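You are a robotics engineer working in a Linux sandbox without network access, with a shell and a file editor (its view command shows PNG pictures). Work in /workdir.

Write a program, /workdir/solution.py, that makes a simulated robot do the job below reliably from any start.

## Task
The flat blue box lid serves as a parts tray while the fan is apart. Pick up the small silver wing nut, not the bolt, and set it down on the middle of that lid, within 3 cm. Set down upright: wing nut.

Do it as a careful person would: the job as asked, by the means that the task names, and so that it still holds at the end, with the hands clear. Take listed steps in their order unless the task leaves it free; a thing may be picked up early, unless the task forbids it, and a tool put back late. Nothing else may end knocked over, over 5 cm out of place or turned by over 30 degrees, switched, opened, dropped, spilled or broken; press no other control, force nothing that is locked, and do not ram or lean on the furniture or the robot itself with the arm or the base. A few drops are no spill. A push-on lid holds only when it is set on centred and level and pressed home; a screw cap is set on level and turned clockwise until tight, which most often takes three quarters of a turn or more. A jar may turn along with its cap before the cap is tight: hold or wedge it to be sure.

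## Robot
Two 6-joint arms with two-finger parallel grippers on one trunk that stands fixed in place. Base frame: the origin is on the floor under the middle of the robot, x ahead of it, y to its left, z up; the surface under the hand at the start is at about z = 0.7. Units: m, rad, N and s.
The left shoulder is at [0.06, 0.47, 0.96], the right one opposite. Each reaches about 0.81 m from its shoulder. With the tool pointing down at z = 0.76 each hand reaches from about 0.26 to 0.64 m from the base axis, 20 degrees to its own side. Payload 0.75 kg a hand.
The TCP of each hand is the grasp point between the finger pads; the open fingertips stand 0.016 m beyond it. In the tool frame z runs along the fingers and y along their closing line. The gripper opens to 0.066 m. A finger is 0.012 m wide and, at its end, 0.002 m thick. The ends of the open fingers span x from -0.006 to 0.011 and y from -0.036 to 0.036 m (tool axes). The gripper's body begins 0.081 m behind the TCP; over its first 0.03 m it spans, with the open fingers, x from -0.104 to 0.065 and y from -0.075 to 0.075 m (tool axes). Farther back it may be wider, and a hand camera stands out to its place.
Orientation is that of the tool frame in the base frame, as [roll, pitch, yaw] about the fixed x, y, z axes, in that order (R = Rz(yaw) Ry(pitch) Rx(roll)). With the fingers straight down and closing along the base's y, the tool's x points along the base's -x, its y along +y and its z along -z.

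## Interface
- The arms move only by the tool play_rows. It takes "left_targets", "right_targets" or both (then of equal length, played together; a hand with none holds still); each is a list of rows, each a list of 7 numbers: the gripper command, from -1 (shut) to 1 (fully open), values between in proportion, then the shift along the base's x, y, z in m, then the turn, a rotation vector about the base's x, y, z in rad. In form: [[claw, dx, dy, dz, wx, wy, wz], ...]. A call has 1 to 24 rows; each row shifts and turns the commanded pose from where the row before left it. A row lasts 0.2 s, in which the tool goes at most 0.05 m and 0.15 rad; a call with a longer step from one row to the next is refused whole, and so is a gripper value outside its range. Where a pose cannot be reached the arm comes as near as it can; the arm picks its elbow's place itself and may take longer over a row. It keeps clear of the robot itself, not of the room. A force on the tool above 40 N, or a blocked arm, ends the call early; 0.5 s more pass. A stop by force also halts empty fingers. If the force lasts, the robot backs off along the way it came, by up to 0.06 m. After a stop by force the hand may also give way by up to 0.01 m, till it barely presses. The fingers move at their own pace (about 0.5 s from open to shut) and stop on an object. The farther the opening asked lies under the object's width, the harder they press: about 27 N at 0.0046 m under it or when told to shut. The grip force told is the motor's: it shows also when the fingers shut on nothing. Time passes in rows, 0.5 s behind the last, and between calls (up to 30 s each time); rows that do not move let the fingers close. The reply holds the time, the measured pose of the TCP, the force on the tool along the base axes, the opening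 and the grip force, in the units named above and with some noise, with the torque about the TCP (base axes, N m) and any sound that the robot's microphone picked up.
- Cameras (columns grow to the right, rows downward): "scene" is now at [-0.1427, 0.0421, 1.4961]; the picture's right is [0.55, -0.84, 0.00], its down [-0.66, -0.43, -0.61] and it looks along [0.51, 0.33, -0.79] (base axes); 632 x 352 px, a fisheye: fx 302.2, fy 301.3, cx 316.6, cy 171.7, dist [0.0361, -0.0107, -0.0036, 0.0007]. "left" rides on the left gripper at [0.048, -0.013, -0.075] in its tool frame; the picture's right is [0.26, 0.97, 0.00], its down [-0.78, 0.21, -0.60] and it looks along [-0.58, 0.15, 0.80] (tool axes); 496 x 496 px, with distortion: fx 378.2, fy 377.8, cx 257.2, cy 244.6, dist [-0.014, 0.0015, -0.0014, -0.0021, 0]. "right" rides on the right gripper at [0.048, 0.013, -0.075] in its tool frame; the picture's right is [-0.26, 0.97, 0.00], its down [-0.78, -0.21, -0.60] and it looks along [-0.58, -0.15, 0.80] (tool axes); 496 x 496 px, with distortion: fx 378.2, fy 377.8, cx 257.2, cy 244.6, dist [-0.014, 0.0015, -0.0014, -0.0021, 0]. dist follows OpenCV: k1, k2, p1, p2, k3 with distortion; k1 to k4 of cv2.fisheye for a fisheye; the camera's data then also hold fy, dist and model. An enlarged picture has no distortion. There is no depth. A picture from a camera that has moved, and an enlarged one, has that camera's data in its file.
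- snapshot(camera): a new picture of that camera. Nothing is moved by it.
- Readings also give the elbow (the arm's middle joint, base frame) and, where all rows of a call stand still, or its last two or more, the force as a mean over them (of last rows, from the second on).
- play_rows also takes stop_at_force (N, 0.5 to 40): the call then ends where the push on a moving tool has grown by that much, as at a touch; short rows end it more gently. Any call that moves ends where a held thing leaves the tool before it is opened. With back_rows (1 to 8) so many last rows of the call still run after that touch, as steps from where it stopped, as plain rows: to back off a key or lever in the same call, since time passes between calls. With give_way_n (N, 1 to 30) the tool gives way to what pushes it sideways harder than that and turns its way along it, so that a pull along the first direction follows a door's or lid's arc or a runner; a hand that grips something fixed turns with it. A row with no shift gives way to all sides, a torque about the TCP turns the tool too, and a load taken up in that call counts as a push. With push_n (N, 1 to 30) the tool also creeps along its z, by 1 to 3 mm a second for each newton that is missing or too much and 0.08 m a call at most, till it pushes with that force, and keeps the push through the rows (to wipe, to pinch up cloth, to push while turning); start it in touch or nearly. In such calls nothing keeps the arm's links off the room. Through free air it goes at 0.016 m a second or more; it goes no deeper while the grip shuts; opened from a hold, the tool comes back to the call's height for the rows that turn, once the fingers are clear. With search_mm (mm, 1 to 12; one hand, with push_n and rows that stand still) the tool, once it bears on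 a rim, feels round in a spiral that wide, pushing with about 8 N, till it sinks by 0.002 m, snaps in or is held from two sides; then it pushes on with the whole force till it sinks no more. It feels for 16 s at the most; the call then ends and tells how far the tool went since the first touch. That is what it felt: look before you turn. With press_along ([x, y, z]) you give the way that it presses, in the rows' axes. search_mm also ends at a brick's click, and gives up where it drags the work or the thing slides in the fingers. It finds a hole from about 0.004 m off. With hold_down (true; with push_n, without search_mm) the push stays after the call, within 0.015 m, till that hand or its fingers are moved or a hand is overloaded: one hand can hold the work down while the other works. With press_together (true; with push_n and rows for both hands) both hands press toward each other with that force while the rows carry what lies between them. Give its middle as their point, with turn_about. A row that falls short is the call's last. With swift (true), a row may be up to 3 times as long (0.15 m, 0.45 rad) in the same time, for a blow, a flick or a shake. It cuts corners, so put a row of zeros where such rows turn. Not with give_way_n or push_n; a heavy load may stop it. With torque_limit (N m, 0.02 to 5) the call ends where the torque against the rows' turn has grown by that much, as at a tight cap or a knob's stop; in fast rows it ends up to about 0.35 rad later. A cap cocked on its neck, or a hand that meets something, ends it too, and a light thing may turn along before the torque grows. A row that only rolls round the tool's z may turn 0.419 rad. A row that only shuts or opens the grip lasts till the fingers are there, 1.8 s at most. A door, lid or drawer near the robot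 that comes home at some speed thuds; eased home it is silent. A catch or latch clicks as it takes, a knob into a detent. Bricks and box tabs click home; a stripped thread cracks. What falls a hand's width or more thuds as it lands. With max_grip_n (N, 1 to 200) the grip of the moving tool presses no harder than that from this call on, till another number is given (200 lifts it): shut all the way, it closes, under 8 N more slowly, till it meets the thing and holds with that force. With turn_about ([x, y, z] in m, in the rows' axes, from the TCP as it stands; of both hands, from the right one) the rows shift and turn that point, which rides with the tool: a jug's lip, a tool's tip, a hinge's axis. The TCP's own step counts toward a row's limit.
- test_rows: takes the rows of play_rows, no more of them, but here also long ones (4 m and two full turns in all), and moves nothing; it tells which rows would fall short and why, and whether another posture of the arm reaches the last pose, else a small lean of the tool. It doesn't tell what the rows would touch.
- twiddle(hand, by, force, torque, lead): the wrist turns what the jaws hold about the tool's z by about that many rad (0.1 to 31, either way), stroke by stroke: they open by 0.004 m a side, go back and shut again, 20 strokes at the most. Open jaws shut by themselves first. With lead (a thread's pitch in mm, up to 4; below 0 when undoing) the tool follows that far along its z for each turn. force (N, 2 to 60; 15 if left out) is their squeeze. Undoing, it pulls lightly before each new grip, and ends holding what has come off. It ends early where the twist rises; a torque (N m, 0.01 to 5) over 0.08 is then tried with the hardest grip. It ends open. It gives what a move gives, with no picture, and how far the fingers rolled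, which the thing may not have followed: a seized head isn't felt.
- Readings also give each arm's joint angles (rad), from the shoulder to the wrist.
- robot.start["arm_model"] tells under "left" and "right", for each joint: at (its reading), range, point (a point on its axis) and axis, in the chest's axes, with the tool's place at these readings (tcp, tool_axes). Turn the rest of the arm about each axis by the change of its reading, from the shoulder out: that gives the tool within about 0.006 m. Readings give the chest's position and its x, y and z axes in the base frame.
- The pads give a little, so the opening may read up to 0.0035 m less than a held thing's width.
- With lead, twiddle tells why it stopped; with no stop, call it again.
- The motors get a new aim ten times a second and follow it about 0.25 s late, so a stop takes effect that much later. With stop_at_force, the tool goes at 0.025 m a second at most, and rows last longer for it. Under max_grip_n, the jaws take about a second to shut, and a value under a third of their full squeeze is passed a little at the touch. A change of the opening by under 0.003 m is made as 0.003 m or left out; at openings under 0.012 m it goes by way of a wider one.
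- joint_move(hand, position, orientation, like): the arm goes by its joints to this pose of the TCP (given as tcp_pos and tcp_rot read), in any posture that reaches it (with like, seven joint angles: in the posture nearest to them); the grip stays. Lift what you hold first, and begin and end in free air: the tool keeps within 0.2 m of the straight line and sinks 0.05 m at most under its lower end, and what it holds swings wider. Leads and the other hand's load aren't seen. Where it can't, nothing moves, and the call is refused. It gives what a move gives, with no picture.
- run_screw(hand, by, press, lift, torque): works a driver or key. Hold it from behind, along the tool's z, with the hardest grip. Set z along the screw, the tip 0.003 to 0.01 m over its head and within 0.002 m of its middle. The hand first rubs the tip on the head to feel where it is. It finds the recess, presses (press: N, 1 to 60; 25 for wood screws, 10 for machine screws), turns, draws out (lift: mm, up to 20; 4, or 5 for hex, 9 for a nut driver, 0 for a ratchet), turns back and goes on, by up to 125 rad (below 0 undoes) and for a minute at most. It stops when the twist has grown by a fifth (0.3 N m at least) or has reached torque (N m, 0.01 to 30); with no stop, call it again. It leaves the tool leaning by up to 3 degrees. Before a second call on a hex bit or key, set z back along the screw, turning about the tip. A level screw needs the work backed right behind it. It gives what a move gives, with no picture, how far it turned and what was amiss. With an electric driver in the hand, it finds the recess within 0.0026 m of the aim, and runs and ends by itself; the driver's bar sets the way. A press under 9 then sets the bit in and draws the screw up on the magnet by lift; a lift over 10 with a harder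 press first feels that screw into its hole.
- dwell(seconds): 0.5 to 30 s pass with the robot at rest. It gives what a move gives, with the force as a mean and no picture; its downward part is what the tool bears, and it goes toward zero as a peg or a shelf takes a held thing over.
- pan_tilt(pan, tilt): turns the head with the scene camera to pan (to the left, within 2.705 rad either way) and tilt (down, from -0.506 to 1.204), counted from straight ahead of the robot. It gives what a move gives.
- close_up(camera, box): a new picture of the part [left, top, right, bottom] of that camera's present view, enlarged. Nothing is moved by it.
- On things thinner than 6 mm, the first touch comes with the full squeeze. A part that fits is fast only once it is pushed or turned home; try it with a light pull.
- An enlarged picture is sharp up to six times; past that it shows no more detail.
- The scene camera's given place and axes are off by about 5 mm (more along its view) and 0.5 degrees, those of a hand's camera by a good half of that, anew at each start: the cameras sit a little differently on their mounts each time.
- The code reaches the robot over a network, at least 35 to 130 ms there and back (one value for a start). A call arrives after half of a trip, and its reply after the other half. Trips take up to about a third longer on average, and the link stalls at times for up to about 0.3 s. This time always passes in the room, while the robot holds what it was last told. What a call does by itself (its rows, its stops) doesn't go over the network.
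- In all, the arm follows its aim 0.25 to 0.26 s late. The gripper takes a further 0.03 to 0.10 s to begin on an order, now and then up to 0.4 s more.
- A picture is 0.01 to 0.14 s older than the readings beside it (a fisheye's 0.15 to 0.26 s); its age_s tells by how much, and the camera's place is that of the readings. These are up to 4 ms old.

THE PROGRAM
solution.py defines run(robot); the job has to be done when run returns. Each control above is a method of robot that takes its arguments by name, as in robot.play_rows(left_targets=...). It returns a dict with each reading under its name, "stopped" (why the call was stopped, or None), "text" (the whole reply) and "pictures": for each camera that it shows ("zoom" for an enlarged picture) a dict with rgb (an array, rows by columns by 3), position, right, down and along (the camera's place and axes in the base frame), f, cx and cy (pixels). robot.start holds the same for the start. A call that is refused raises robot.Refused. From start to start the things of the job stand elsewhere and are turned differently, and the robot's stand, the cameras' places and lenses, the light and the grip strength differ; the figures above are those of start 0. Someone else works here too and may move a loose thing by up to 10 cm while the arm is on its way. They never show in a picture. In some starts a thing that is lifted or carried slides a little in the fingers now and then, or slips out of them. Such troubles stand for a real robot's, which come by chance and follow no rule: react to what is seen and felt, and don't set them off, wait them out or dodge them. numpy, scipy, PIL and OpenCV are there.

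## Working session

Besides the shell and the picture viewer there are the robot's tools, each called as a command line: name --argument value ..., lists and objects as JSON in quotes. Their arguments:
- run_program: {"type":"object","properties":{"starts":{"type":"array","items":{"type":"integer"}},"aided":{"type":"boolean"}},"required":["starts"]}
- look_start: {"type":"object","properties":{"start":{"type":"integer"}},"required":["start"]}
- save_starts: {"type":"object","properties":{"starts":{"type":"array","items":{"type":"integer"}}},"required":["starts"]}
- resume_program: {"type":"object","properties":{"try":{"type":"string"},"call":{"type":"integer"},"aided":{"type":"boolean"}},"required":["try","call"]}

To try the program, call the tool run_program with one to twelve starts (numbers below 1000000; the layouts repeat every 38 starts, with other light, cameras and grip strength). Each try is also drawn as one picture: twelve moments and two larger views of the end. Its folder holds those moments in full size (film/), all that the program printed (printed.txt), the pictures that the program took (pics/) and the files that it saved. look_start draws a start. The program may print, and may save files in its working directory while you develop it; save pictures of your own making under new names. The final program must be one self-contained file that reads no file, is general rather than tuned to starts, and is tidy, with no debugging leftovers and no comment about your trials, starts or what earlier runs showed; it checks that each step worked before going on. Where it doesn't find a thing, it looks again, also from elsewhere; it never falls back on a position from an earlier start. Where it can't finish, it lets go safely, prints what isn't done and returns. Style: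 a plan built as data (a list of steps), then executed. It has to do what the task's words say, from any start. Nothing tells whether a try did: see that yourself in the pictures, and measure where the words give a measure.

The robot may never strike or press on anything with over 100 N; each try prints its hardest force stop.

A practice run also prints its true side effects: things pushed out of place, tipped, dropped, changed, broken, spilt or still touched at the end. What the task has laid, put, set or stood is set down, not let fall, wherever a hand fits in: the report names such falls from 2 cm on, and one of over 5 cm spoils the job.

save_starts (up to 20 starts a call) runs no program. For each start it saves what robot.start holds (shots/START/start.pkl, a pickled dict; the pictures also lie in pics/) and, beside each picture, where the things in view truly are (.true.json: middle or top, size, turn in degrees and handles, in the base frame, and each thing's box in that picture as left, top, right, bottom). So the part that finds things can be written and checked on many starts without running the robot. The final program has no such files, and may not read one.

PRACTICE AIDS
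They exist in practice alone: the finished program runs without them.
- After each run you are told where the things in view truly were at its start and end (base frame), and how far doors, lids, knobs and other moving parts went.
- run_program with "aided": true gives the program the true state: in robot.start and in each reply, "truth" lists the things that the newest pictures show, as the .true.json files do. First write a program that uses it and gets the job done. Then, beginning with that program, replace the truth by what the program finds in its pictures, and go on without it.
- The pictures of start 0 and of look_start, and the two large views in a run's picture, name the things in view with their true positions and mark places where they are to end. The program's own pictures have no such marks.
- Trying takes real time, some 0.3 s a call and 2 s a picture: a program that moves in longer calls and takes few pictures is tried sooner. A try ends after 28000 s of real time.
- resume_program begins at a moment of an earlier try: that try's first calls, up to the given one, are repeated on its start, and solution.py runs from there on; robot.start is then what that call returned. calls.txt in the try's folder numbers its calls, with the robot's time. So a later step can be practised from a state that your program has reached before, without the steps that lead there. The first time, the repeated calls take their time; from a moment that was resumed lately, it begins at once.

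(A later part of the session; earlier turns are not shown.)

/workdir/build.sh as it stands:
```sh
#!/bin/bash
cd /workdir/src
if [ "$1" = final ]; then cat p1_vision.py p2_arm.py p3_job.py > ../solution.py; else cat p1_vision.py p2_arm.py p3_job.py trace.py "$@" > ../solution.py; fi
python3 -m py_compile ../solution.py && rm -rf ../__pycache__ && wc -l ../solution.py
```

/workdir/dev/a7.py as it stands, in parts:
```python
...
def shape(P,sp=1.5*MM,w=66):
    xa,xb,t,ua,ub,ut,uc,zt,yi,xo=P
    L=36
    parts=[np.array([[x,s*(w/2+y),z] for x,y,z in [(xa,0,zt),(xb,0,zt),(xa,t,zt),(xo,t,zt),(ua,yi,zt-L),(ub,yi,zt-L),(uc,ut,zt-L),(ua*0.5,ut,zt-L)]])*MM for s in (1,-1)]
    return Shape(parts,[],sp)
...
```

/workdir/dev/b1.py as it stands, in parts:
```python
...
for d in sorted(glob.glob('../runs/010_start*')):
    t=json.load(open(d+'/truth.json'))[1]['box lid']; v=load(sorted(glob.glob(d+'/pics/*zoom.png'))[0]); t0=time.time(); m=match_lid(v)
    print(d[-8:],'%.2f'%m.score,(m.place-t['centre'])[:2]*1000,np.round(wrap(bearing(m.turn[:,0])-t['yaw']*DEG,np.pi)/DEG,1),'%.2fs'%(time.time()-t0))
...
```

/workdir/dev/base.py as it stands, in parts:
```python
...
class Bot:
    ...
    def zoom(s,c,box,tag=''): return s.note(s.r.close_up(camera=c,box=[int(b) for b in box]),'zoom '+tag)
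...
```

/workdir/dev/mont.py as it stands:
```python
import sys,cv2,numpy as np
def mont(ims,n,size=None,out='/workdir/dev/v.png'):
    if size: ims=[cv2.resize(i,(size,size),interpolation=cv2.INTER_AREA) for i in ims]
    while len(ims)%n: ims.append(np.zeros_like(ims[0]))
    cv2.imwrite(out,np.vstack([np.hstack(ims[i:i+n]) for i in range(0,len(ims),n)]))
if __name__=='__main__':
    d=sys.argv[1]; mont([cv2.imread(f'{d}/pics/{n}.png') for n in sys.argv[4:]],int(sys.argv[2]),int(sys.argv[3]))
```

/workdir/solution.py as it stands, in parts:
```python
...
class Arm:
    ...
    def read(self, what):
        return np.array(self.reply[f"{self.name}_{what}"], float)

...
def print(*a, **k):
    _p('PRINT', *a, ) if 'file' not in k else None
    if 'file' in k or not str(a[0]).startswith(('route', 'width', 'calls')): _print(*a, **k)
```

```bash
cd /workdir; ./build.sh final; cp solution.py dev/final_v2.py; awk 'length>120{print FILENAME": "FNR": "length}' solution.py; grep -n -i "truth\|open(\|pickle\|trace\|debug\|trial\|start [0-9]" solution.py; python3 - <<'E'
import ast,re
s=open('/workdir/solution.py').read()
t=ast.parse(s)
names=[n.name for n in ast.walk(t) if isinstance(n,(ast.FunctionDef,ast.ClassDef))]
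names+=[x.id for n in t.body if isinstance(n,ast.Assign) for tg in n.targets for x in ast.walk(tg) if isinstance(x,ast.Name)]
print('unused:',[n for n in names if len(re.findall(r'\b'+n+r'\b',s))<2])
E
sed -n '/# -- transfer/,$p' solution.py
```

```text
1031 ../solution.py
633:def in_the_open(pose):
639:    return [in_the_open(raised(hover, 0.06)), hover]
645:    return [above, in_the_open(above)]
682:            above = raised(in_the_open(here), max(0.86 - here[2], 0))
unused: []
    # -- transfer

    def see_fingertips(self):
        """Find where the hand's camera sees the fingertips, so that they can be steered by its pictures.
        If no background shows them clearly, the camera's given place has to do."""
        arm, sightings = self.route.arm, [Match(TIP, None, FAINT_FINGERS)]
        if arm.seen_tip is not None:
            return
        arm.open_to(FULL_OPENING)
        for shift in ((0, 0, -0.02), (0, -0.15 * np.sign(arm.shoulder[1]), -0.05), (0.1, 0, -0.03)):
            arm.go(PARKS[arm.name] + [*shift, 0, 0])
            fingers = match_fingers(arm.camera.whole(), *arm.pose())
            sightings.append(fingers._replace(place=arm.in_tool(fingers.place + fingers.turn @ TIP)))
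            if fingers.score > CLEAR_FINGERS:
                break
        arm.seen_tip = best_of(sightings).place

    def sight_nut(self, radius, moved):
        """See the nut anew from the hand. It has to be about where it was."""
        arm, last = self.route.arm, self.nut
        for wider in (1, 1.6):
            view = arm.look(last.place + 10 * MM * UP, radius * wider)
            nut = match_nut(view, swung(last, 0, -8, 8, -16, 16), lambda _: last.place[2], 3, last)
            if nut.score > SURE_SCORE and length(nut.place - last.place) < moved:
                self.nut = nut
                return
        raise Setback("the wing nut is not where it was")

    def hover(self):
        arm, grip, pick, _ = self.route
        arm.claw = claw_for(grip.opening)
        arm.go(*way_in(pick), within=5 * MM)
        self.sight_nut(0.07, 0.05)

    def grip_stance(self):
        """Where the hand has to be read for the fingertips, as its camera sees them, to be round the nut."""
        arm, grip, pick, _ = self.route
        heading = pick[3] + wrap(yaw_of(self.nut) + grip.skew - pick[3], np.pi)
        pose = self.over_nut(grip, heading, pick[4])
        return stance(pose[:3] + arm.in_base(TIP) - arm.in_base(arm.seen_tip), *pose[3:])

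    def close_in(self, gap, above, within):
        """Steer by the hand's camera to so far behind and above the grip."""
        arm = self.route.arm
        for _ in range(4):
            arm.go(raised(drawn_back(self.grip_stance(), gap), above), within=within, step=0.015)
            self.sight_nut(0.04, 0.015)
            if length(raised(drawn_back(self.grip_stance(), gap), above)[:3] - arm.in_base(TIP)) < 1.5 * within:
                return
        raise Setback("the fingers do not settle over the wing nut")

    def straddle(self):
        """Once the fingertips touch the ground, they and the nut are equally far down, which fixes its place."""
        arm = self.route.arm
        for _ in range(4):
            arm.lower_to_touch(self.grip_stance()[:3] - 15 * MM * UP)
            self.sight_nut(0.04, 0.015)
            depth = (self.grip_stance() - arm.stance())[2]
            if depth < -9 * MM:
                raise Setback("a finger rests on something")
            sight = self.nut.place - arm.in_base(arm.camera.eye)
            self.nut = self.nut._replace(place=self.nut.place - sight * depth / sight[2])
            if length((self.grip_stance() - arm.stance())[:2]) < 2.5 * MM:
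                return
            arm.go(raised(arm.stance(), 14 * MM), step=0.015)
        raise Setback("the fingers do not settle beside the wing nut")

    def press_flat(self):
        """A nut propped on its wing tips gives no hold. Fingers that close over its hub rock it flat."""
        arm = self.route.arm
        arm.lower_to_touch(self.grip_stance()[:3] - 15 * MM * UP)
        arm.open_to(0)

    def take_hold(self):
        """The fingers have to stop at the nut's width."""
        arm, grip, _, _ = self.route
        self.grip_height, self.was_set_down = arm.in_base(TIP)[2] - self.floor(self.nut.place), False
        arm.open_to(0)
        if not 12 * MM < grip.opening - arm.read("gripper_width") < 21 * MM:
            raise Setback("the fingers did not close on the wing nut")
        self.bias = np.zeros(3)
        if self.scene_place is not None:
            self.bias = (arm.stance() - over(self.scene_place, *arm.stance()[3:], grip.height))[:3] * [1, 1, 0]

    def check_hold(self):
        if not self.route.arm.holds():
            raise Setback("the wing nut slipped out of the fingers")

    def hang(self):
        return HANG * (self.route.drop[4] != self.route.pick[4])

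    def carry(self):
        """Low over the table, so that a nut that slips has no long fall."""
        arm, _, _, drop = self.route
        height = TABLE_Z + CARRY_HEIGHT + self.grip_height
        above, outside = way_out(arm.stance(), height - arm.stance()[2])
        end = stance([*(drop[:3] + self.bias)[:2], height + self.hang()], *drop[3:])
        for pose in [above, *path_through([above, outside, end], 0.06, 0.5)]:
            self.nut = self.nut._replace(place=pose[:3])
            arm.go(pose, within=5 * MM, step=0.02)
            self.check_hold()

    def set_down(self):
        """A touch that comes earlier than expected is felt for once more."""
        arm, _, _, drop = self.route
        goal = drop[:3] + self.bias
        spot = goal if length((goal - arm.in_base(TIP))[:2]) < 10 * MM else arm.in_base(TIP)
        for _ in range(2):
            arm.lower_to_touch(np.append(spot[:2], TABLE_Z + self.grip_height - 15 * MM))
            if arm.in_base(TIP)[2] < self.floor(spot) + self.grip_height + self.hang() + 6 * MM:
                break
        self.check_hold()
        self.was_set_down = True

    def withdraw(self):
        arm = self.route.arm
        arm.open_to(max(self.route.grip.opening, BY_THE_HUB[0].opening))
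        arm.go(*way_out(arm.stance(), 0.06), step=0.015)

    def abandon_route(self):
        """After a setback: set down what the hand holds."""
        if self.route is not None:
            self.failed_routes.append(self.route)
            if self.route.arm.holds():
                self.set_down()

    def back_off(self):
        if self.route is not None and self.route.arm.stance()[2] < TABLE_Z + 0.1:
            self.withdraw()


# ---------------------------------------------------------------- the plan

Step = namedtuple("Step", "name action arguments", defaults=[()])

SURVEY = [
    Step("clear the view", Job.clear_view),
    Step("find the lid", Job.find_lid),
    Step("find the wing nut", Job.find_nut),
    Step("take the hands clear", Job.clear_view),
]
APPROACH = [
    Step("choose a hand and a route", Job.choose_route),
    Step("see where the fingertips are", Job.see_fingertips),
    Step("hover over the wing nut", Job.hover),
    Step("come nearer", Job.close_in, dict(gap=20 * MM, above=15 * MM, within=3 * MM)),
    Step("come down to the wings", Job.close_in, dict(gap=0, above=15 * MM, within=2.5 * MM)),
]
TRANSFER = APPROACH + [
    Step("put the fingers round the wing nut", Job.straddle),
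    Step("grip it", Job.take_hold),
    Step("carry it", Job.carry),
    Step("set it down", Job.set_down),
    Step("let go and withdraw", Job.withdraw),
]
FLATTEN = APPROACH + [
    Step("press the fallen wing nut flat", Job.press_flat),
    Step("withdraw", Job.withdraw),
]
RETREAT = [
    Step("set down what the hand holds", Job.abandon_route),
    Step("let go and back off", Job.back_off),
]
PLANS = {STANDING: TRANSFER, FLAT: TRANSFER, PROPPED: FLATTEN}
ROUNDS, SEARCHES = 16, 3


def attempt(job, step):
    """Whether the step worked. No kind of trouble may end the program with the nut still in the hand."""
    try:
        step.action(job, **dict(step.arguments))
    except Exception as trouble:
        print(f"Could not {step.name}: {trouble}.")
        return False
    return True


def execute(job, steps):
    """Go through the steps as long as each works."""
    return all(attempt(job, step) for step in steps)


def run(robot):
    job = Job(robot)
    for rounds_left in range(ROUNDS, -1, -1):
        if job.failed_searches == SEARCHES:
            break
        if not execute(job, SURVEY):
            continue
        if job.is_done():
            print(f"Done: the wing nut stands {job.miss() / MM:.0f} mm from the middle of the lid.")
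            return
        if rounds_left and not execute(job, PLANS[job.nut.posture]):
            for step in RETREAT:
                attempt(job, step)
    attempt(job, SURVEY[-1])
    print("Not done: the wing nut was not seen to stand on the middle of the lid.")
```

run_program --starts '[312,313,314,315,316,317,318,319,320,321,322,323]'

```text
start 312: the program ran to its end; ended at 150 s after 124 calls; force stops 0; side effects: none; picture: runs/035_start312/film.png
truly, at the start (base frame, m): wing nut middle [0.37, -0.169, 0.71], turned 80.0 degrees; box lid middle [0.357, 0.14, 0.712], turned -114.0 degrees; bolt middle [0.45, -0.17, 0.709], turned -90.0 degrees; paint brush middle [0.56, -0.28, 0.708], turned 5.0 degrees; sponge middle [0.68, -0.115, 0.716]
truly, at the end (base frame, m): wing nut middle [0.366, 0.142, 0.729], turned 106.0 degrees; box lid middle [0.36, 0.14, 0.712], turned -114.0 degrees; paint brush middle [0.56, -0.28, 0.708], turned 5.0 degrees; bolt middle [0.45, -0.17, 0.709], turned -90.0 degrees; fourth rim clip of the small front guard middle [0.647, -0.473, 0.779], turned to 70.0 degrees (shut 0.0, open 70.0)
truly, parts that move: fourth rim clip of the small front guard turns from 0 (shut) to 70 (open) degrees: 70 at the start, 70 to 70 on the way, 70 at the end
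Done: the wing nut stands 5 mm from the middle of the lid.

start 313: the program ran to its end; ended at 155 s after 130 calls; force stops 0; side effects: none; picture: runs/035_start313/film.png
truly, at the start (base frame, m): box lid middle [0.489, 0.213, 0.712], turned -6.0 degrees; bolt middle [0.55, -0.17, 0.709], turned -90.0 degrees; paint brush middle [0.66, -0.28, 0.708], turned 5.0 degrees
truly, at the end (base frame, m): wing nut middle [0.491, 0.2, 0.729], turned 34.0 degrees; box lid middle [0.494, 0.205, 0.712], turned -6.0 degrees; bolt middle [0.55, -0.17, 0.709], turned -90.0 degrees; paint brush middle [0.66, -0.28, 0.708], turned 5.0 degrees; fourth rim clip of the small front guard middle [0.747, -0.473, 0.779], turned to 70.0 degrees (shut 0.0, open 70.0)
truly, parts that move: fourth rim clip of the small front guard turns from 0 (shut) to 70 (open) degrees: 70 at the start, 70 to 70 on the way, 70 at the end
Done: the wing nut stands 7 mm from the middle of the lid.

start 314: the program ran to its end; ended at 137 s after 121 calls; force stops 0; side effects: none; picture: runs/035_start314/film.png
truly, at the start (base frame, m): box lid middle [0.374, 0.169, 0.712], turned 21.0 degrees; bolt middle [0.45, -0.12, 0.709], turned -90.0 degrees; paint brush middle [0.56, -0.23, 0.708], turned 5.0 degrees; sponge middle [0.68, -0.065, 0.716]; washing up bowl middle [0.79, 0.19, 0.775], turned -90.0 degrees
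truly, at the end (base frame, m): wing nut middle [0.377, 0.168, 0.729], turned 107.0 degrees; box lid middle [0.374, 0.168, 0.712], turned 22.0 degrees; fourth rim clip of the small front guard middle [0.647, -0.423, 0.779], turned to 70.0 degrees (shut 0.0, open 70.0); paint brush middle [0.56, -0.23, 0.708], turned 5.0 degrees; bolt middle [0.45, -0.12, 0.709], turned -90.0 degrees
truly, parts that move: fourth rim clip of the small front guard turns from 0 (shut) to 70 (open) degrees: 70 at the start, 70 to 70 on the way, 70 at the end
Done: the wing nut stands 2 mm from the middle of the lid.

start 315: the program ran to its end; ended at 140 s after 116 calls; force stops 0; side effects: none; picture: runs/035_start315/film.png
truly, at the start (base frame, m): box lid middle [0.404, 0.119, 0.712], turned -144.0 degrees; bolt middle [0.5, -0.17, 0.709], turned -90.0 degrees; paint brush middle [0.61, -0.28, 0.708], turned 5.0 degrees; sponge middle [0.73, -0.115, 0.716]; washing up bowl middle [0.84, 0.14, 0.775], turned -90.0 degrees
truly, at the end (base frame, m): wing nut middle [0.398, 0.116, 0.729], turned 86.0 degrees; box lid middle [0.401, 0.117, 0.712], turned -144.0 degrees; bolt middle [0.5, -0.17, 0.709], turned -90.0 degrees; paint brush middle [0.61, -0.28, 0.708], turned 5.0 degrees; fourth rim clip of the small front guard middle [0.697, -0.473, 0.779], turned to 70.0 degrees (shut 0.0, open 70.0)
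truly, parts that move: fourth rim clip of the small front guard turns from 0 (shut) to 70 (open) degrees: 70 at the start, 70 to 70 on the way, 70 at the end
Done: the wing nut stands 4 mm from the middle of the lid.

start 316: the program ran to its end; ended at 151 s after 131 calls; force stops 0; side effects: none; picture: runs/035_start316/film.png
truly, at the start (base frame, m): wing nut middle [0.356, -0.107, 0.71], turned 17.0 degrees; box lid middle [0.368, 0.141, 0.712], turned -14.0 degrees; bolt middle [0.45, -0.17, 0.709], turned -90.0 degrees; paint brush middle [0.56, -0.28, 0.708], turned 5.0 degrees; sponge middle [0.68, -0.115, 0.716]; washing up bowl middle [0.79, 0.14, 0.775], turned -90.0 degrees
truly, at the end (base frame, m): wing nut middle [0.367, 0.142, 0.729], turned 58.0 degrees; box lid middle [0.368, 0.141, 0.712], turned -14.0 degrees; paint brush middle [0.56, -0.28, 0.708], turned 5.0 degrees; bolt middle [0.45, -0.17, 0.709], turned -90.0 degrees; fourth rim clip of the small front guard middle [0.647, -0.473, 0.779], turned to 70.0 degrees (shut 0.0, open 70.0)
truly, parts that move: fourth rim clip of the small front guard turns from 0 (shut) to 70 (open) degrees: 70 at the start, 70 to 70 on the way, 70 at the end
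Done: the wing nut stands 3 mm from the middle of the lid.

start 317: the program ran to its end; ended at 139 s after 118 calls; force stops 0; side effects: none; picture: runs/035_start317/film.png
truly, at the start (base frame, m): wing nut middle [0.459, -0.104, 0.71], turned -34.0 degrees; box lid middle [0.441, 0.14, 0.712], turned 8.0 degrees; bolt middle [0.5, -0.12, 0.709], turned -90.0 degrees; paint brush middle [0.61, -0.23, 0.708], turned 5.0 degrees; sponge middle [0.73, -0.065, 0.716]; washing up bowl middle [0.84, 0.19, 0.775], turned -90.0 degrees
truly, at the end (base frame, m): wing nut middle [0.437, 0.141, 0.729], turned 47.0 degrees; box lid middle [0.438, 0.142, 0.712], turned 8.0 degrees; fourth rim clip of the small front guard middle [0.697, -0.423, 0.779], turned to 70.0 degrees (shut 0.0, open 70.0); paint brush middle [0.61, -0.23, 0.708], turned 5.0 degrees; bolt middle [0.5, -0.12, 0.709], turned -90.0 degrees
truly, parts that move: fourth rim clip of the small front guard turns from 0 (shut) to 70 (open) degrees: 70 at the start, 70 to 70 on the way, 70 at the end
Done: the wing nut stands 2 mm from the middle of the lid.

start 318: the program ran to its end; ended at 83 s after 65 calls; force stops 0; side effects: none; picture: runs/035_start318/film.png
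truly, at the start (base frame, m): box lid middle [0.34, 0.038, 0.712], turned -162.0 degrees; paint brush middle [0.56, -0.33, 0.708], turned 5.0 degrees; bolt middle [0.45, -0.22, 0.709], turned -90.0 degrees; fourth rim clip of the small front guard middle [0.647, -0.523, 0.779], turned to 70.0 degrees (shut 0.0, open 70.0); sponge middle [0.68, -0.165, 0.716]
truly, at the end (base frame, m): wing nut middle [0.345, 0.04, 0.729], turned 89.0 degrees; box lid middle [0.339, 0.038, 0.712], turned -162.0 degrees; bolt middle [0.45, -0.22, 0.709], turned -90.0 degrees; paint brush middle [0.56, -0.33, 0.708], turned 5.0 degrees; fourth rim clip of the small front guard middle [0.647, -0.523, 0.779], turned to 70.0 degrees (shut 0.0, open 70.0)
truly, parts that move: fourth rim clip of the small front guard turns from 0 (shut) to 70 (open) degrees: 70 at the start, 70 to 70 on the way, 70 at the end
Done: the wing nut stands 4 mm from the middle of the lid.

start 319: the program ran to its end; ended at 127 s after 108 calls; force stops 0; side effects: none; picture: runs/035_start319/film.png
truly, at the start (base frame, m): wing nut middle [0.318, -0.166, 0.71], turned 137.0 degrees; box lid middle [0.455, 0.125, 0.712], turned -162.0 degrees; bolt middle [0.55, -0.17, 0.709], turned -90.0 degrees
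truly, at the end (base frame, m): wing nut middle [0.453, 0.125, 0.729], turned 108.0 degrees; box lid middle [0.456, 0.125, 0.712], turned -162.0 degrees; bolt middle [0.55, -0.17, 0.709], turned -90.0 degrees; paint brush middle [0.66, -0.28, 0.708], turned 5.0 degrees
truly, parts that move: fourth rim clip of the small front guard turns from 0 (shut) to 70 (open) degrees: 70 at the start, 70 to 70 on the way, 70 at the end
Done: the wing nut stands 2 mm from the middle of the lid.

start 320: the program ran to its end; ended at 168 s after 143 calls; force stops 0; side effects: none; picture: runs/035_start320/film.png
truly, at the start (base frame, m): wing nut middle [0.356, -0.173, 0.71], turned -163.0 degrees; box lid middle [0.407, 0.108, 0.712], turned -140.0 degrees; bolt middle [0.5, -0.22, 0.709], turned -90.0 degrees; paint brush middle [0.61, -0.33, 0.708], turned 5.0 degrees; sponge middle [0.73, -0.165, 0.716]
truly, at the end (base frame, m): wing nut middle [0.409, 0.105, 0.729], turned -166.0 degrees; box lid middle [0.407, 0.108, 0.712], turned -140.0 degrees; bolt middle [0.5, -0.22, 0.709], turned -90.0 degrees; paint brush middle [0.61, -0.33, 0.708], turned 5.0 degrees; fourth rim clip of the small front guard middle [0.697, -0.523, 0.779], turned to 70.0 degrees (shut 0.0, open 70.0)
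truly, parts that move: fourth rim clip of the small front guard turns from 0 (shut) to 70 (open) degrees: 70 at the start, 70 to 70 on the way, 70 at the end
Done: the wing nut stands 3 mm from the middle of the lid.

start 321: the program ran to its end; ended at 145 s after 114 calls; force stops 0; side effects: none; picture: runs/035_start321/film.png
truly, at the start (base frame, m): box lid middle [0.361, 0.149, 0.712], turned 66.0 degrees; bolt middle [0.45, -0.17, 0.709], turned -90.0 degrees; paint brush middle [0.56, -0.28, 0.708], turned 5.0 degrees; sponge middle [0.68, -0.115, 0.716]; washing up bowl middle [0.79, 0.14, 0.775], turned -90.0 degrees
truly, at the end (base frame, m): wing nut middle [0.363, 0.14, 0.729], turned -166.0 degrees; box lid middle [0.363, 0.139, 0.712], turned 66.0 degrees; paint brush middle [0.56, -0.28, 0.708], turned 5.0 degrees; fourth rim clip of the small front guard middle [0.647, -0.473, 0.779], turned to 70.0 degrees (shut 0.0, open 70.0); bolt middle [0.45, -0.17, 0.709], turned -90.0 degrees
truly, parts that move: fourth rim clip of the small front guard turns from 0 (shut) to 70 (open) degrees: 70 at the start, 70 to 70 on the way, 70 at the end
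Done: the wing nut stands 1 mm from the middle of the lid.

start 322: the program ran to its end; ended at 177 s after 179 calls; force stops 0; side effects: none; picture: runs/035_start322/film.png
truly, at the start (base frame, m): wing nut middle [0.245, -0.06, 0.71], turned 171.0 degrees; box lid middle [0.38, 0.225, 0.712], turned -172.0 degrees; bolt middle [0.45, -0.12, 0.709], turned -90.0 degrees; paint brush middle [0.56, -0.23, 0.708], turned 5.0 degrees; washing up bowl middle [0.79, 0.19, 0.775], turned -90.0 degrees; sponge middle [0.68, -0.065, 0.716]
truly, at the end (base frame, m): wing nut middle [0.385, 0.235, 0.729], turned 76.0 degrees; box lid middle [0.378, 0.225, 0.712], turned -172.0 degrees; fourth rim clip of the small front guard middle [0.647, -0.423, 0.779], turned to 70.0 degrees (shut 0.0, open 70.0); paint brush middle [0.56, -0.23, 0.708], turned 5.0 degrees; bolt middle [0.45, -0.12, 0.709], turned -90.0 degrees
truly, parts that move: fourth rim clip of the small front guard turns from 0 (shut) to 70 (open) degrees: 70 at the start, 70 to 70 on the way, 70 at the end; fifth rim clip of the small front guard turns from 0 (shut) to 70 (open) degrees: 70 at the start, 70 to 70 on the way, 70 at the end
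Could not come nearer: the wing nut is not where it was.
Done: the wing nut stands 9 mm from the middle of the lid.

start 323: the program ran to its end; ended at 73 s after 62 calls; force stops 0; side effects: none; picture: runs/035_start323/film.png
truly, at the start (base frame, m): wing nut middle [0.403, -0.214, 0.71], turned -76.0 degrees; box lid middle [0.338, 0.045, 0.712], turned -87.0 degrees; bolt middle [0.45, -0.22, 0.709], turned -90.0 degrees; paint brush middle [0.56, -0.33, 0.708], turned 5.0 degrees; fourth rim clip of the small front guard middle [0.647, -0.523, 0.779], turned to 70.0 degrees (shut 0.0, open 70.0); sponge middle [0.68, -0.165, 0.716]; washing up bowl middle [0.79, 0.09, 0.775], turned -90.0 degrees
truly, at the end (base frame, m): wing nut middle [0.341, 0.044, 0.729], turned -104.0 degrees; box lid middle [0.338, 0.045, 0.712], turned -88.0 degrees; bolt middle [0.45, -0.22, 0.709], turned -90.0 degrees; paint brush middle [0.56, -0.33, 0.708], turned 5.0 degrees; fourth rim clip of the small front guard middle [0.647, -0.523, 0.779], turned to 70.0 degrees (shut 0.0, open 70.0)
truly, parts that move: fourth rim clip of the small front guard turns from 0 (shut) to 70 (open) degrees: 70 at the start, 70 to 70 on the way, 70 at the end
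Done: the wing nut stands 2 mm from the middle of the lid.
```

```bash
cd /workdir; cmp solution.py dev/final_v2.py && echo same; cd dev; python3 - <<'E'
import glob,cv2,numpy as np
from mont import mont
ims=[]
for d in sorted(glob.glob('/workdir/runs/035_*')):
    im=cv2.imread(sorted(glob.glob(d+'/pics/*zoom.png'))[-1]); h,w=im.shape[:2]; s=min(h,w)//3
    im=cv2.resize(im[h//2-s:h//2+s,w//2-s:w//2+s],(240,240),interpolation=cv2.INTER_AREA)
    cv2.putText(im,d[-3:],(4,18),0,0.6,(0,255,255),2); ims.append(im)
mont(ims,6)
ends={312:(366,142,360,140),313:(491,200,494,205),314:(377,168,374,168),315:(398,116,401,117),316:(367,142,368,141),317:(437,141,438,142),318:(345,40,339,38),319:(453,125,456,125),320:(409,105,407,108),321:(363,140,363,139),322:(385,235,378,225),323:(341,44,338,45)}
print({k:round(float(np.hypot(a-c,b-d)),1) for k,(a,b,c,d) in ends.items()})
E
```

```text
same
{312: 6.3, 313: 5.8, 314: 3.0, 315: 3.2, 316: 1.4, 317: 1.4, 318: 6.3, 319: 3.0, 320: 3.6, 321: 1.0, 322: 12.2, 323: 3.2}
```

View /workdir/runs/035_start322/film.png

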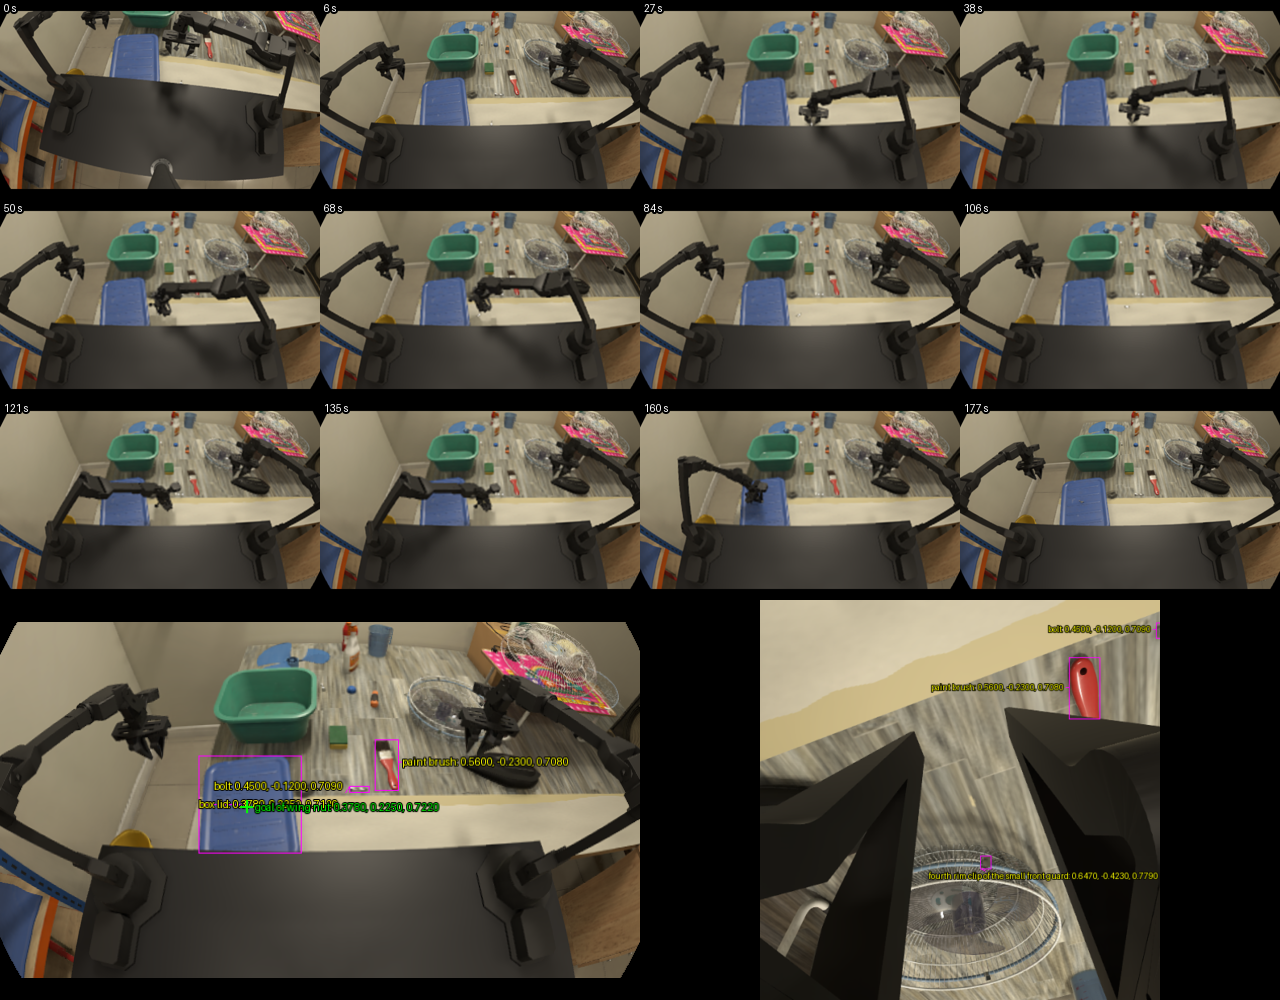

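View /workdir/dev/v.png

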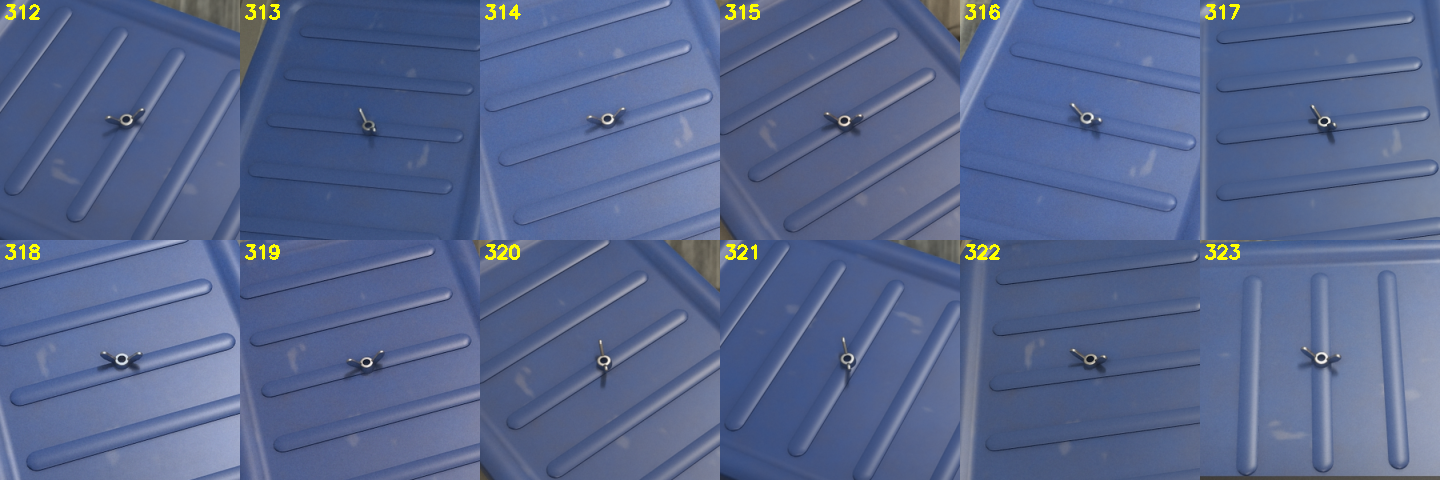

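run_program --starts '[324,325,326,327,328,329,330,331,332,333,334,335]'

```text
start 324: the program ran to its end; ended at 82 s after 66 calls; force stops 0; side effects: none; picture: runs/036_start324/film.png
truly, at the start (base frame, m): box lid middle [0.319, 0.067, 0.712], turned 3.0 degrees; bolt middle [0.4, -0.17, 0.709], turned -90.0 degrees; paint brush middle [0.51, -0.28, 0.708], turned 5.0 degrees; sponge middle [0.63, -0.115, 0.716]
truly, at the end (base frame, m): wing nut middle [0.335, 0.071, 0.729], turned -129.0 degrees; box lid middle [0.325, 0.064, 0.712], turned 3.0 degrees; fourth rim clip of the small front guard middle [0.597, -0.473, 0.779], turned to 70.0 degrees (shut 0.0, open 70.0); paint brush middle [0.51, -0.28, 0.708], turned 5.0 degrees; bolt middle [0.4, -0.17, 0.709], turned -90.0 degrees
truly, parts that move: fourth rim clip of the small front guard turns from 0 (shut) to 70 (open) degrees: 70 at the start, 70 to 70 on the way, 70 at the end
Done: the wing nut stands 9 mm from the middle of the lid.

start 325: the program ran to its end; ended at 101 s after 81 calls; force stops 0; side effects: none; picture: runs/036_start325/film.png
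truly, at the start (base frame, m): wing nut middle [0.368, -0.06, 0.71], turned 166.0 degrees; box lid middle [0.333, 0.203, 0.712], turned -92.0 degrees; bolt middle [0.45, -0.12, 0.709], turned -90.0 degrees; paint brush middle [0.56, -0.23, 0.708], turned 5.0 degrees; sponge middle [0.68, -0.065, 0.716]; washing up bowl middle [0.79, 0.19, 0.775], turned -90.0 degrees
truly, at the end (base frame, m): wing nut middle [0.338, 0.198, 0.729], turned -168.0 degrees; box lid middle [0.334, 0.196, 0.712], turned -92.0 degrees; fourth rim clip of the small front guard middle [0.647, -0.423, 0.779], turned to 70.0 degrees (shut 0.0, open 70.0); paint brush middle [0.56, -0.23, 0.708], turned 5.0 degrees; bolt middle [0.45, -0.12, 0.709], turned -90.0 degrees; black sling bag middle [0.531, -0.696, 0.722]
truly, parts that move: fourth rim clip of the small front guard turns from 0 (shut) to 70 (open) degrees: 70 at the start, 70 to 70 on the way, 70 at the end
Could not come nearer: the wing nut is not where it was.
Done: the wing nut stands 2 mm from the middle of the lid.

start 326: the program ran to its end; ended at 139 s after 114 calls; force stops 0; side effects: none; picture: runs/036_start326/film.png
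truly, at the start (base frame, m): wing nut middle [0.438, -0.151, 0.71], turned -89.0 degrees; box lid middle [0.376, 0.152, 0.712], turned -71.0 degrees; bolt middle [0.5, -0.17, 0.709], turned -90.0 degrees; paint brush middle [0.61, -0.28, 0.708], turned 5.0 degrees; sponge middle [0.73, -0.115, 0.716]
truly, at the end (base frame, m): wing nut middle [0.374, 0.149, 0.729], turned -98.0 degrees; box lid middle [0.377, 0.151, 0.712], turned -71.0 degrees; bolt middle [0.5, -0.17, 0.709], turned -90.0 degrees; paint brush middle [0.61, -0.28, 0.708], turned 5.0 degrees; fourth rim clip of the small front guard middle [0.697, -0.473, 0.779], turned to 70.0 degrees (shut 0.0, open 70.0)
truly, parts that move: fourth rim clip of the small front guard turns from 0 (shut) to 70 (open) degrees: 70 at the start, 70 to 70 on the way, 70 at the end
Done: the wing nut stands 2 mm from the middle of the lid.

start 327: the program ran to its end; ended at 79 s after 65 calls; force stops 0; side effects: none; picture: runs/036_start327/film.png
truly, at the start (base frame, m): wing nut middle [0.362, -0.101, 0.71], turned -89.0 degrees; box lid middle [0.397, 0.131, 0.712], turned -18.0 degrees; bolt middle [0.5, -0.12, 0.709], turned -90.0 degrees; paint brush middle [0.61, -0.23, 0.708], turned 5.0 degrees
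truly, at the end (base frame, m): wing nut middle [0.394, 0.128, 0.729], turned -92.0 degrees; box lid middle [0.397, 0.131, 0.712], turned -18.0 degrees; fourth rim clip of the small front guard middle [0.697, -0.423, 0.779], turned to 70.0 degrees (shut 0.0, open 70.0); paint brush middle [0.61, -0.23, 0.708], turned 5.0 degrees
truly, parts that move: fourth rim clip of the small front guard turns from 0 (shut) to 70 (open) degrees: 70 at the start, 70 to 70 on the way, 70 at the end
Done: the wing nut stands 6 mm from the middle of the lid.

start 328: the program ran to its end; ended at 134 s after 116 calls; force stops 0; side effects: none; picture: runs/036_start328/film.png
truly, at the start (base frame, m): box lid middle [0.368, 0.147, 0.712], turned -87.0 degrees; bolt middle [0.45, -0.17, 0.709], turned -90.0 degrees; paint brush middle [0.56, -0.28, 0.708], turned 5.0 degrees; sponge middle [0.68, -0.115, 0.716]; washing up bowl middle [0.79, 0.14, 0.775], turned -90.0 degrees
truly, at the end (base frame, m): wing nut middle [0.368, 0.149, 0.729], turned -45.0 degrees; box lid middle [0.371, 0.153, 0.712], turned -86.0 degrees; paint brush middle [0.56, -0.28, 0.708], turned 5.0 degrees; bolt middle [0.45, -0.17, 0.709], turned -90.0 degrees; fourth rim clip of the small front guard middle [0.647, -0.473, 0.779], turned to 70.0 degrees (shut 0.0, open 70.0)
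truly, parts that move: fourth rim clip of the small front guard turns from 0 (shut) to 70 (open) degrees: 70 at the start, 70 to 70 on the way, 70 at the end
Done: the wing nut stands 7 mm from the middle of the lid.

start 329: the program ran to its end; ended at 135 s after 115 calls; force stops 0; side effects: none; picture: runs/036_start329/film.png
truly, at the start (base frame, m): box lid middle [0.433, 0.089, 0.712], turned 96.0 degrees; bolt middle [0.5, -0.17, 0.709], turned -90.0 degrees; paint brush middle [0.61, -0.28, 0.708], turned 5.0 degrees; sponge middle [0.73, -0.115, 0.716]
truly, at the end (base frame, m): wing nut middle [0.43, 0.084, 0.729], turned 97.0 degrees; box lid middle [0.43, 0.087, 0.712], turned 96.0 degrees; bolt middle [0.5, -0.17, 0.709], turned -90.0 degrees; paint brush middle [0.61, -0.28, 0.708], turned 5.0 degrees; fourth rim clip of the small front guard middle [0.697, -0.473, 0.779], turned to 70.0 degrees (shut 0.0, open 70.0)
truly, parts that move: fourth rim clip of the small front guard turns from 0 (shut) to 70 (open) degrees: 70 at the start, 70 to 70 on the way, 70 at the end
Done: the wing nut stands 4 mm from the middle of the lid.

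start 330: the program ran to its end; ended at 148 s after 114 calls; force stops 0; side effects: none; picture: runs/036_start330/film.png
truly, at the start (base frame, m): box lid middle [0.463, 0.052, 0.712], turned -7.0 degrees; bolt middle [0.55, -0.17, 0.709], turned -90.0 degrees; paint brush middle [0.66, -0.28, 0.708], turned 5.0 degrees; fourth rim clip of the small front guard middle [0.747, -0.473, 0.779], turned to 70.0 degrees (shut 0.0, open 70.0)
truly, at the end (base frame, m): wing nut middle [0.462, 0.05, 0.729], turned 120.0 degrees; box lid middle [0.464, 0.051, 0.712], turned -6.0 degrees; bolt middle [0.55, -0.17, 0.709], turned -90.0 degrees; paint brush middle [0.66, -0.28, 0.708], turned 5.0 degrees; fourth rim clip of the small front guard middle [0.747, -0.473, 0.779], turned to 70.0 degrees (shut 0.0, open 70.0)
truly, parts that move: fourth rim clip of the small front guard turns from 0 (shut) to 70 (open) degrees: 70 at the start, 70 to 70 on the way, 70 at the end
Done: the wing nut stands 3 mm from the middle of the lid.

start 331: the program ran to its end; ended at 169 s after 146 calls; force stops 0; side effects: none; picture: runs/036_start331/film.png
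truly, at the start (base frame, m): wing nut middle [0.425, -0.044, 0.71], turned 5.0 degrees; box lid middle [0.366, 0.205, 0.712], turned -3.0 degrees; bolt middle [0.5, -0.12, 0.709], turned -90.0 degrees; paint brush middle [0.61, -0.23, 0.708], turned 5.0 degrees; sponge middle [0.73, -0.065, 0.716]
truly, at the end (base frame, m): wing nut middle [0.376, 0.209, 0.729], turned -1.0 degrees; box lid middle [0.366, 0.205, 0.712], turned -3.0 degrees; fourth rim clip of the small front guard middle [0.697, -0.423, 0.779], turned to 70.0 degrees (shut 0.0, open 70.0); paint brush middle [0.61, -0.23, 0.708], turned 5.0 degrees; bolt middle [0.5, -0.12, 0.709], turned -90.0 degrees
truly, parts that move: fourth rim clip of the small front guard turns from 0 (shut) to 70 (open) degrees: 70 at the start, 70 to 70 on the way, 70 at the end
Could not hover over the wing nut: the wing nut is not where it was.
Done: the wing nut stands 8 mm from the middle of the lid.

start 332: the program ran to its end; ended at 75 s after 66 calls; force stops 0; side effects: none; picture: runs/036_start332/film.png
truly, at the start (base frame, m): box lid middle [0.324, 0.235, 0.712], turned -176.0 degrees; bolt middle [0.45, -0.12, 0.709], turned -90.0 degrees; paint brush middle [0.56, -0.23, 0.708], turned 5.0 degrees; sponge middle [0.68, -0.065, 0.716]; washing up bowl middle [0.79, 0.19, 0.775], turned -90.0 degrees
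truly, at the end (base frame, m): wing nut middle [0.328, 0.235, 0.729], turned 26.0 degrees; box lid middle [0.323, 0.237, 0.712], turned -176.0 degrees; fourth rim clip of the small front guard middle [0.647, -0.423, 0.779], turned to 70.0 degrees (shut 0.0, open 70.0); paint brush middle [0.56, -0.23, 0.708], turned 5.0 degrees; bolt middle [0.45, -0.12, 0.709], turned -90.0 degrees; black sling bag middle [0.531, -0.696, 0.722]
truly, parts that move: fourth rim clip of the small front guard turns from 0 (shut) to 70 (open) degrees: 70 at the start, 70 to 70 on the way, 70 at the end
Done: the wing nut stands 6 mm from the middle of the lid.

start 333: the program ran to its end; ended at 641 s after 482 calls; force stops 0; side effects: wing nut tipped; picture: runs/036_start333/film.png
truly, at the start (base frame, m): wing nut middle [0.315, -0.197, 0.71], turned 9.0 degrees; box lid middle [0.333, 0.088, 0.712], turned -116.0 degrees; bolt middle [0.4, -0.22, 0.709], turned -90.0 degrees; paint brush middle [0.51, -0.33, 0.708], turned 5.0 degrees; sponge middle [0.63, -0.165, 0.716]; washing up bowl middle [0.74, 0.09, 0.775], turned -90.0 degrees
truly, at the end (base frame, m): wing nut middle [0.335, 0.079, 0.726], turned -179.0 degrees; box lid middle [0.331, 0.088, 0.712], turned -116.0 degrees; paint brush middle [0.51, -0.33, 0.708], turned 5.0 degrees; bolt middle [0.4, -0.22, 0.709], turned -90.0 degrees; sponge middle [0.63, -0.165, 0.716]
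truly, parts that move: fourth rim clip of the small front guard turns from 0 (shut) to 70 (open) degrees: 70 at the start, 70 to 70 on the way, 70 at the end
Could not carry it: the right arm was stopped: out of reach.
Could not set down what the hand holds: the right arm was stopped: out of reach.
Could not come nearer: the wing nut is not where it was.
Not done: the wing nut was not seen to stand on the middle of the lid.

start 334: the program ran to its end; ended at 165 s after 161 calls; force stops 0; side effects: none; picture: runs/036_start334/film.png
truly, at the start (base frame, m): box lid middle [0.454, 0.122, 0.712], turned -87.0 degrees; bolt middle [0.45, -0.17, 0.709], turned -90.0 degrees; paint brush middle [0.56, -0.28, 0.708], turned 5.0 degrees; sponge middle [0.68, -0.115, 0.716]; washing up bowl middle [0.79, 0.14, 0.775], turned -90.0 degrees
truly, at the end (base frame, m): wing nut middle [0.455, 0.119, 0.729], turned -90.0 degrees; box lid middle [0.456, 0.12, 0.712], turned -87.0 degrees; paint brush middle [0.56, -0.28, 0.708], turned 5.0 degrees; bolt middle [0.45, -0.17, 0.709], turned -90.0 degrees; fourth rim clip of the small front guard middle [0.647, -0.473, 0.779], turned to 70.0 degrees (shut 0.0, open 70.0)
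truly, parts that move: fourth rim clip of the small front guard turns from 0 (shut) to 70 (open) degrees: 70 at the start, 70 to 70 on the way, 70 at the end
Could not hover over the wing nut: the wing nut is not where it was.
Done: the wing nut stands 4 mm from the middle of the lid.

start 335: the program ran to its end; ended at 147 s after 111 calls; force stops 0; side effects: none; picture: runs/036_start335/film.png
truly, at the start (base frame, m): box lid middle [0.346, 0.118, 0.712], turned 127.0 degrees; bolt middle [0.45, -0.17, 0.709], turned -90.0 degrees; paint brush middle [0.56, -0.28, 0.708], turned 5.0 degrees; sponge middle [0.68, -0.115, 0.716]; washing up bowl middle [0.79, 0.14, 0.775], turned -90.0 degrees
truly, at the end (base frame, m): wing nut middle [0.35, 0.118, 0.729], turned -150.0 degrees; box lid middle [0.347, 0.115, 0.712], turned 128.0 degrees; paint brush middle [0.56, -0.28, 0.708], turned 5.0 degrees; bolt middle [0.45, -0.17, 0.709], turned -90.0 degrees; fourth rim clip of the small front guard middle [0.647, -0.473, 0.779], turned to 70.0 degrees (shut 0.0, open 70.0)
truly, parts that move: fourth rim clip of the small front guard turns from 0 (shut) to 70 (open) degrees: 70 at the start, 70 to 70 on the way, 70 at the end
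Done: the wing nut stands 3 mm from the middle of the lid.
```

```bash
cd /workdir; ls; ls runs/036_start333; cat runs/036_start333/printed.txt; head -80 runs/036_start333/calls.txt
```

```text
build.sh
dev
pics
runs
shots
solution.py
src
start0
calls.txt
film
film.png
pics
printed.txt
solution.py
Could not carry it: the right arm was stopped: out of reach.
Could not set down what the hand holds: the right arm was stopped: out of reach.
Could not come nearer: the wing nut is not where it was.
Not done: the wing nut was not seen to stand on the middle of the lid.
1 0.1 s test_rows
2 2.6 s play_rows
3 2.7 s test_rows
4 4.3 s play_rows
5 5.7 s pan_tilt
6 5.8 s snapshot
7 5.8 s close_up
8 6.0 s close_up
9 7.8 s close_up
10 14.3 s test_rows
11 14.4 s test_rows
12 15.2 s play_rows
13 16.1 s play_rows
14 16.2 s close_up
15 19.0 s play_rows
16 20.0 s play_rows
17 20.0 s close_up
18 22.0 s play_rows
19 22.1 s close_up
20 23.6 s play_rows
21 23.6 s close_up
22 24.9 s play_rows
23 25.9 s play_rows
24 27.0 s play_rows
25 28.0 s play_rows
26 29.0 s play_rows
27 29.9 s play_rows
28 30.9 s play_rows
29 31.9 s play_rows
30 32.8 s play_rows
31 33.6 s play_rows
32 33.6 s close_up
33 34.9 s play_rows
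34 36.3 s play_rows
35 37.9 s play_rows
36 39.5 s play_rows
37 41.1 s play_rows
38 42.6 s play_rows
39 44.6 s play_rows
40 46.2 s play_rows
41 46.9 s play_rows
42 47.7 s play_rows
43 48.7 s play_rows
44 50.2 s play_rows
45 50.3 s test_rows
46 55.9 s play_rows
47 57.4 s play_rows
48 57.5 s close_up
49 57.7 s close_up
50 64.2 s close_up
51 69.7 s test_rows
52 69.7 s test_rows
53 70.5 s play_rows
54 71.4 s play_rows
55 71.5 s close_up
56 75.5 s play_rows
57 76.5 s play_rows
58 76.5 s close_up
59 78.3 s play_rows
60 78.4 s close_up
61 79.8 s play_rows
62 80.8 s play_rows
63 80.9 s close_up
64 82.1 s play_rows
65 83.1 s play_rows
66 84.1 s play_rows
67 85.0 s play_rows
68 86.0 s play_rows
69 87.0 s play_rows
70 87.9 s play_rows
71 88.9 s play_rows
72 89.7 s play_rows
73 90.6 s play_rows
74 91.6 s play_rows
75 93.5 s play_rows
76 93.6 s test_rows
77 97.2 s play_rows
78 97.2 s close_up
79 97.4 s close_up
80 101.7 s close_up
```

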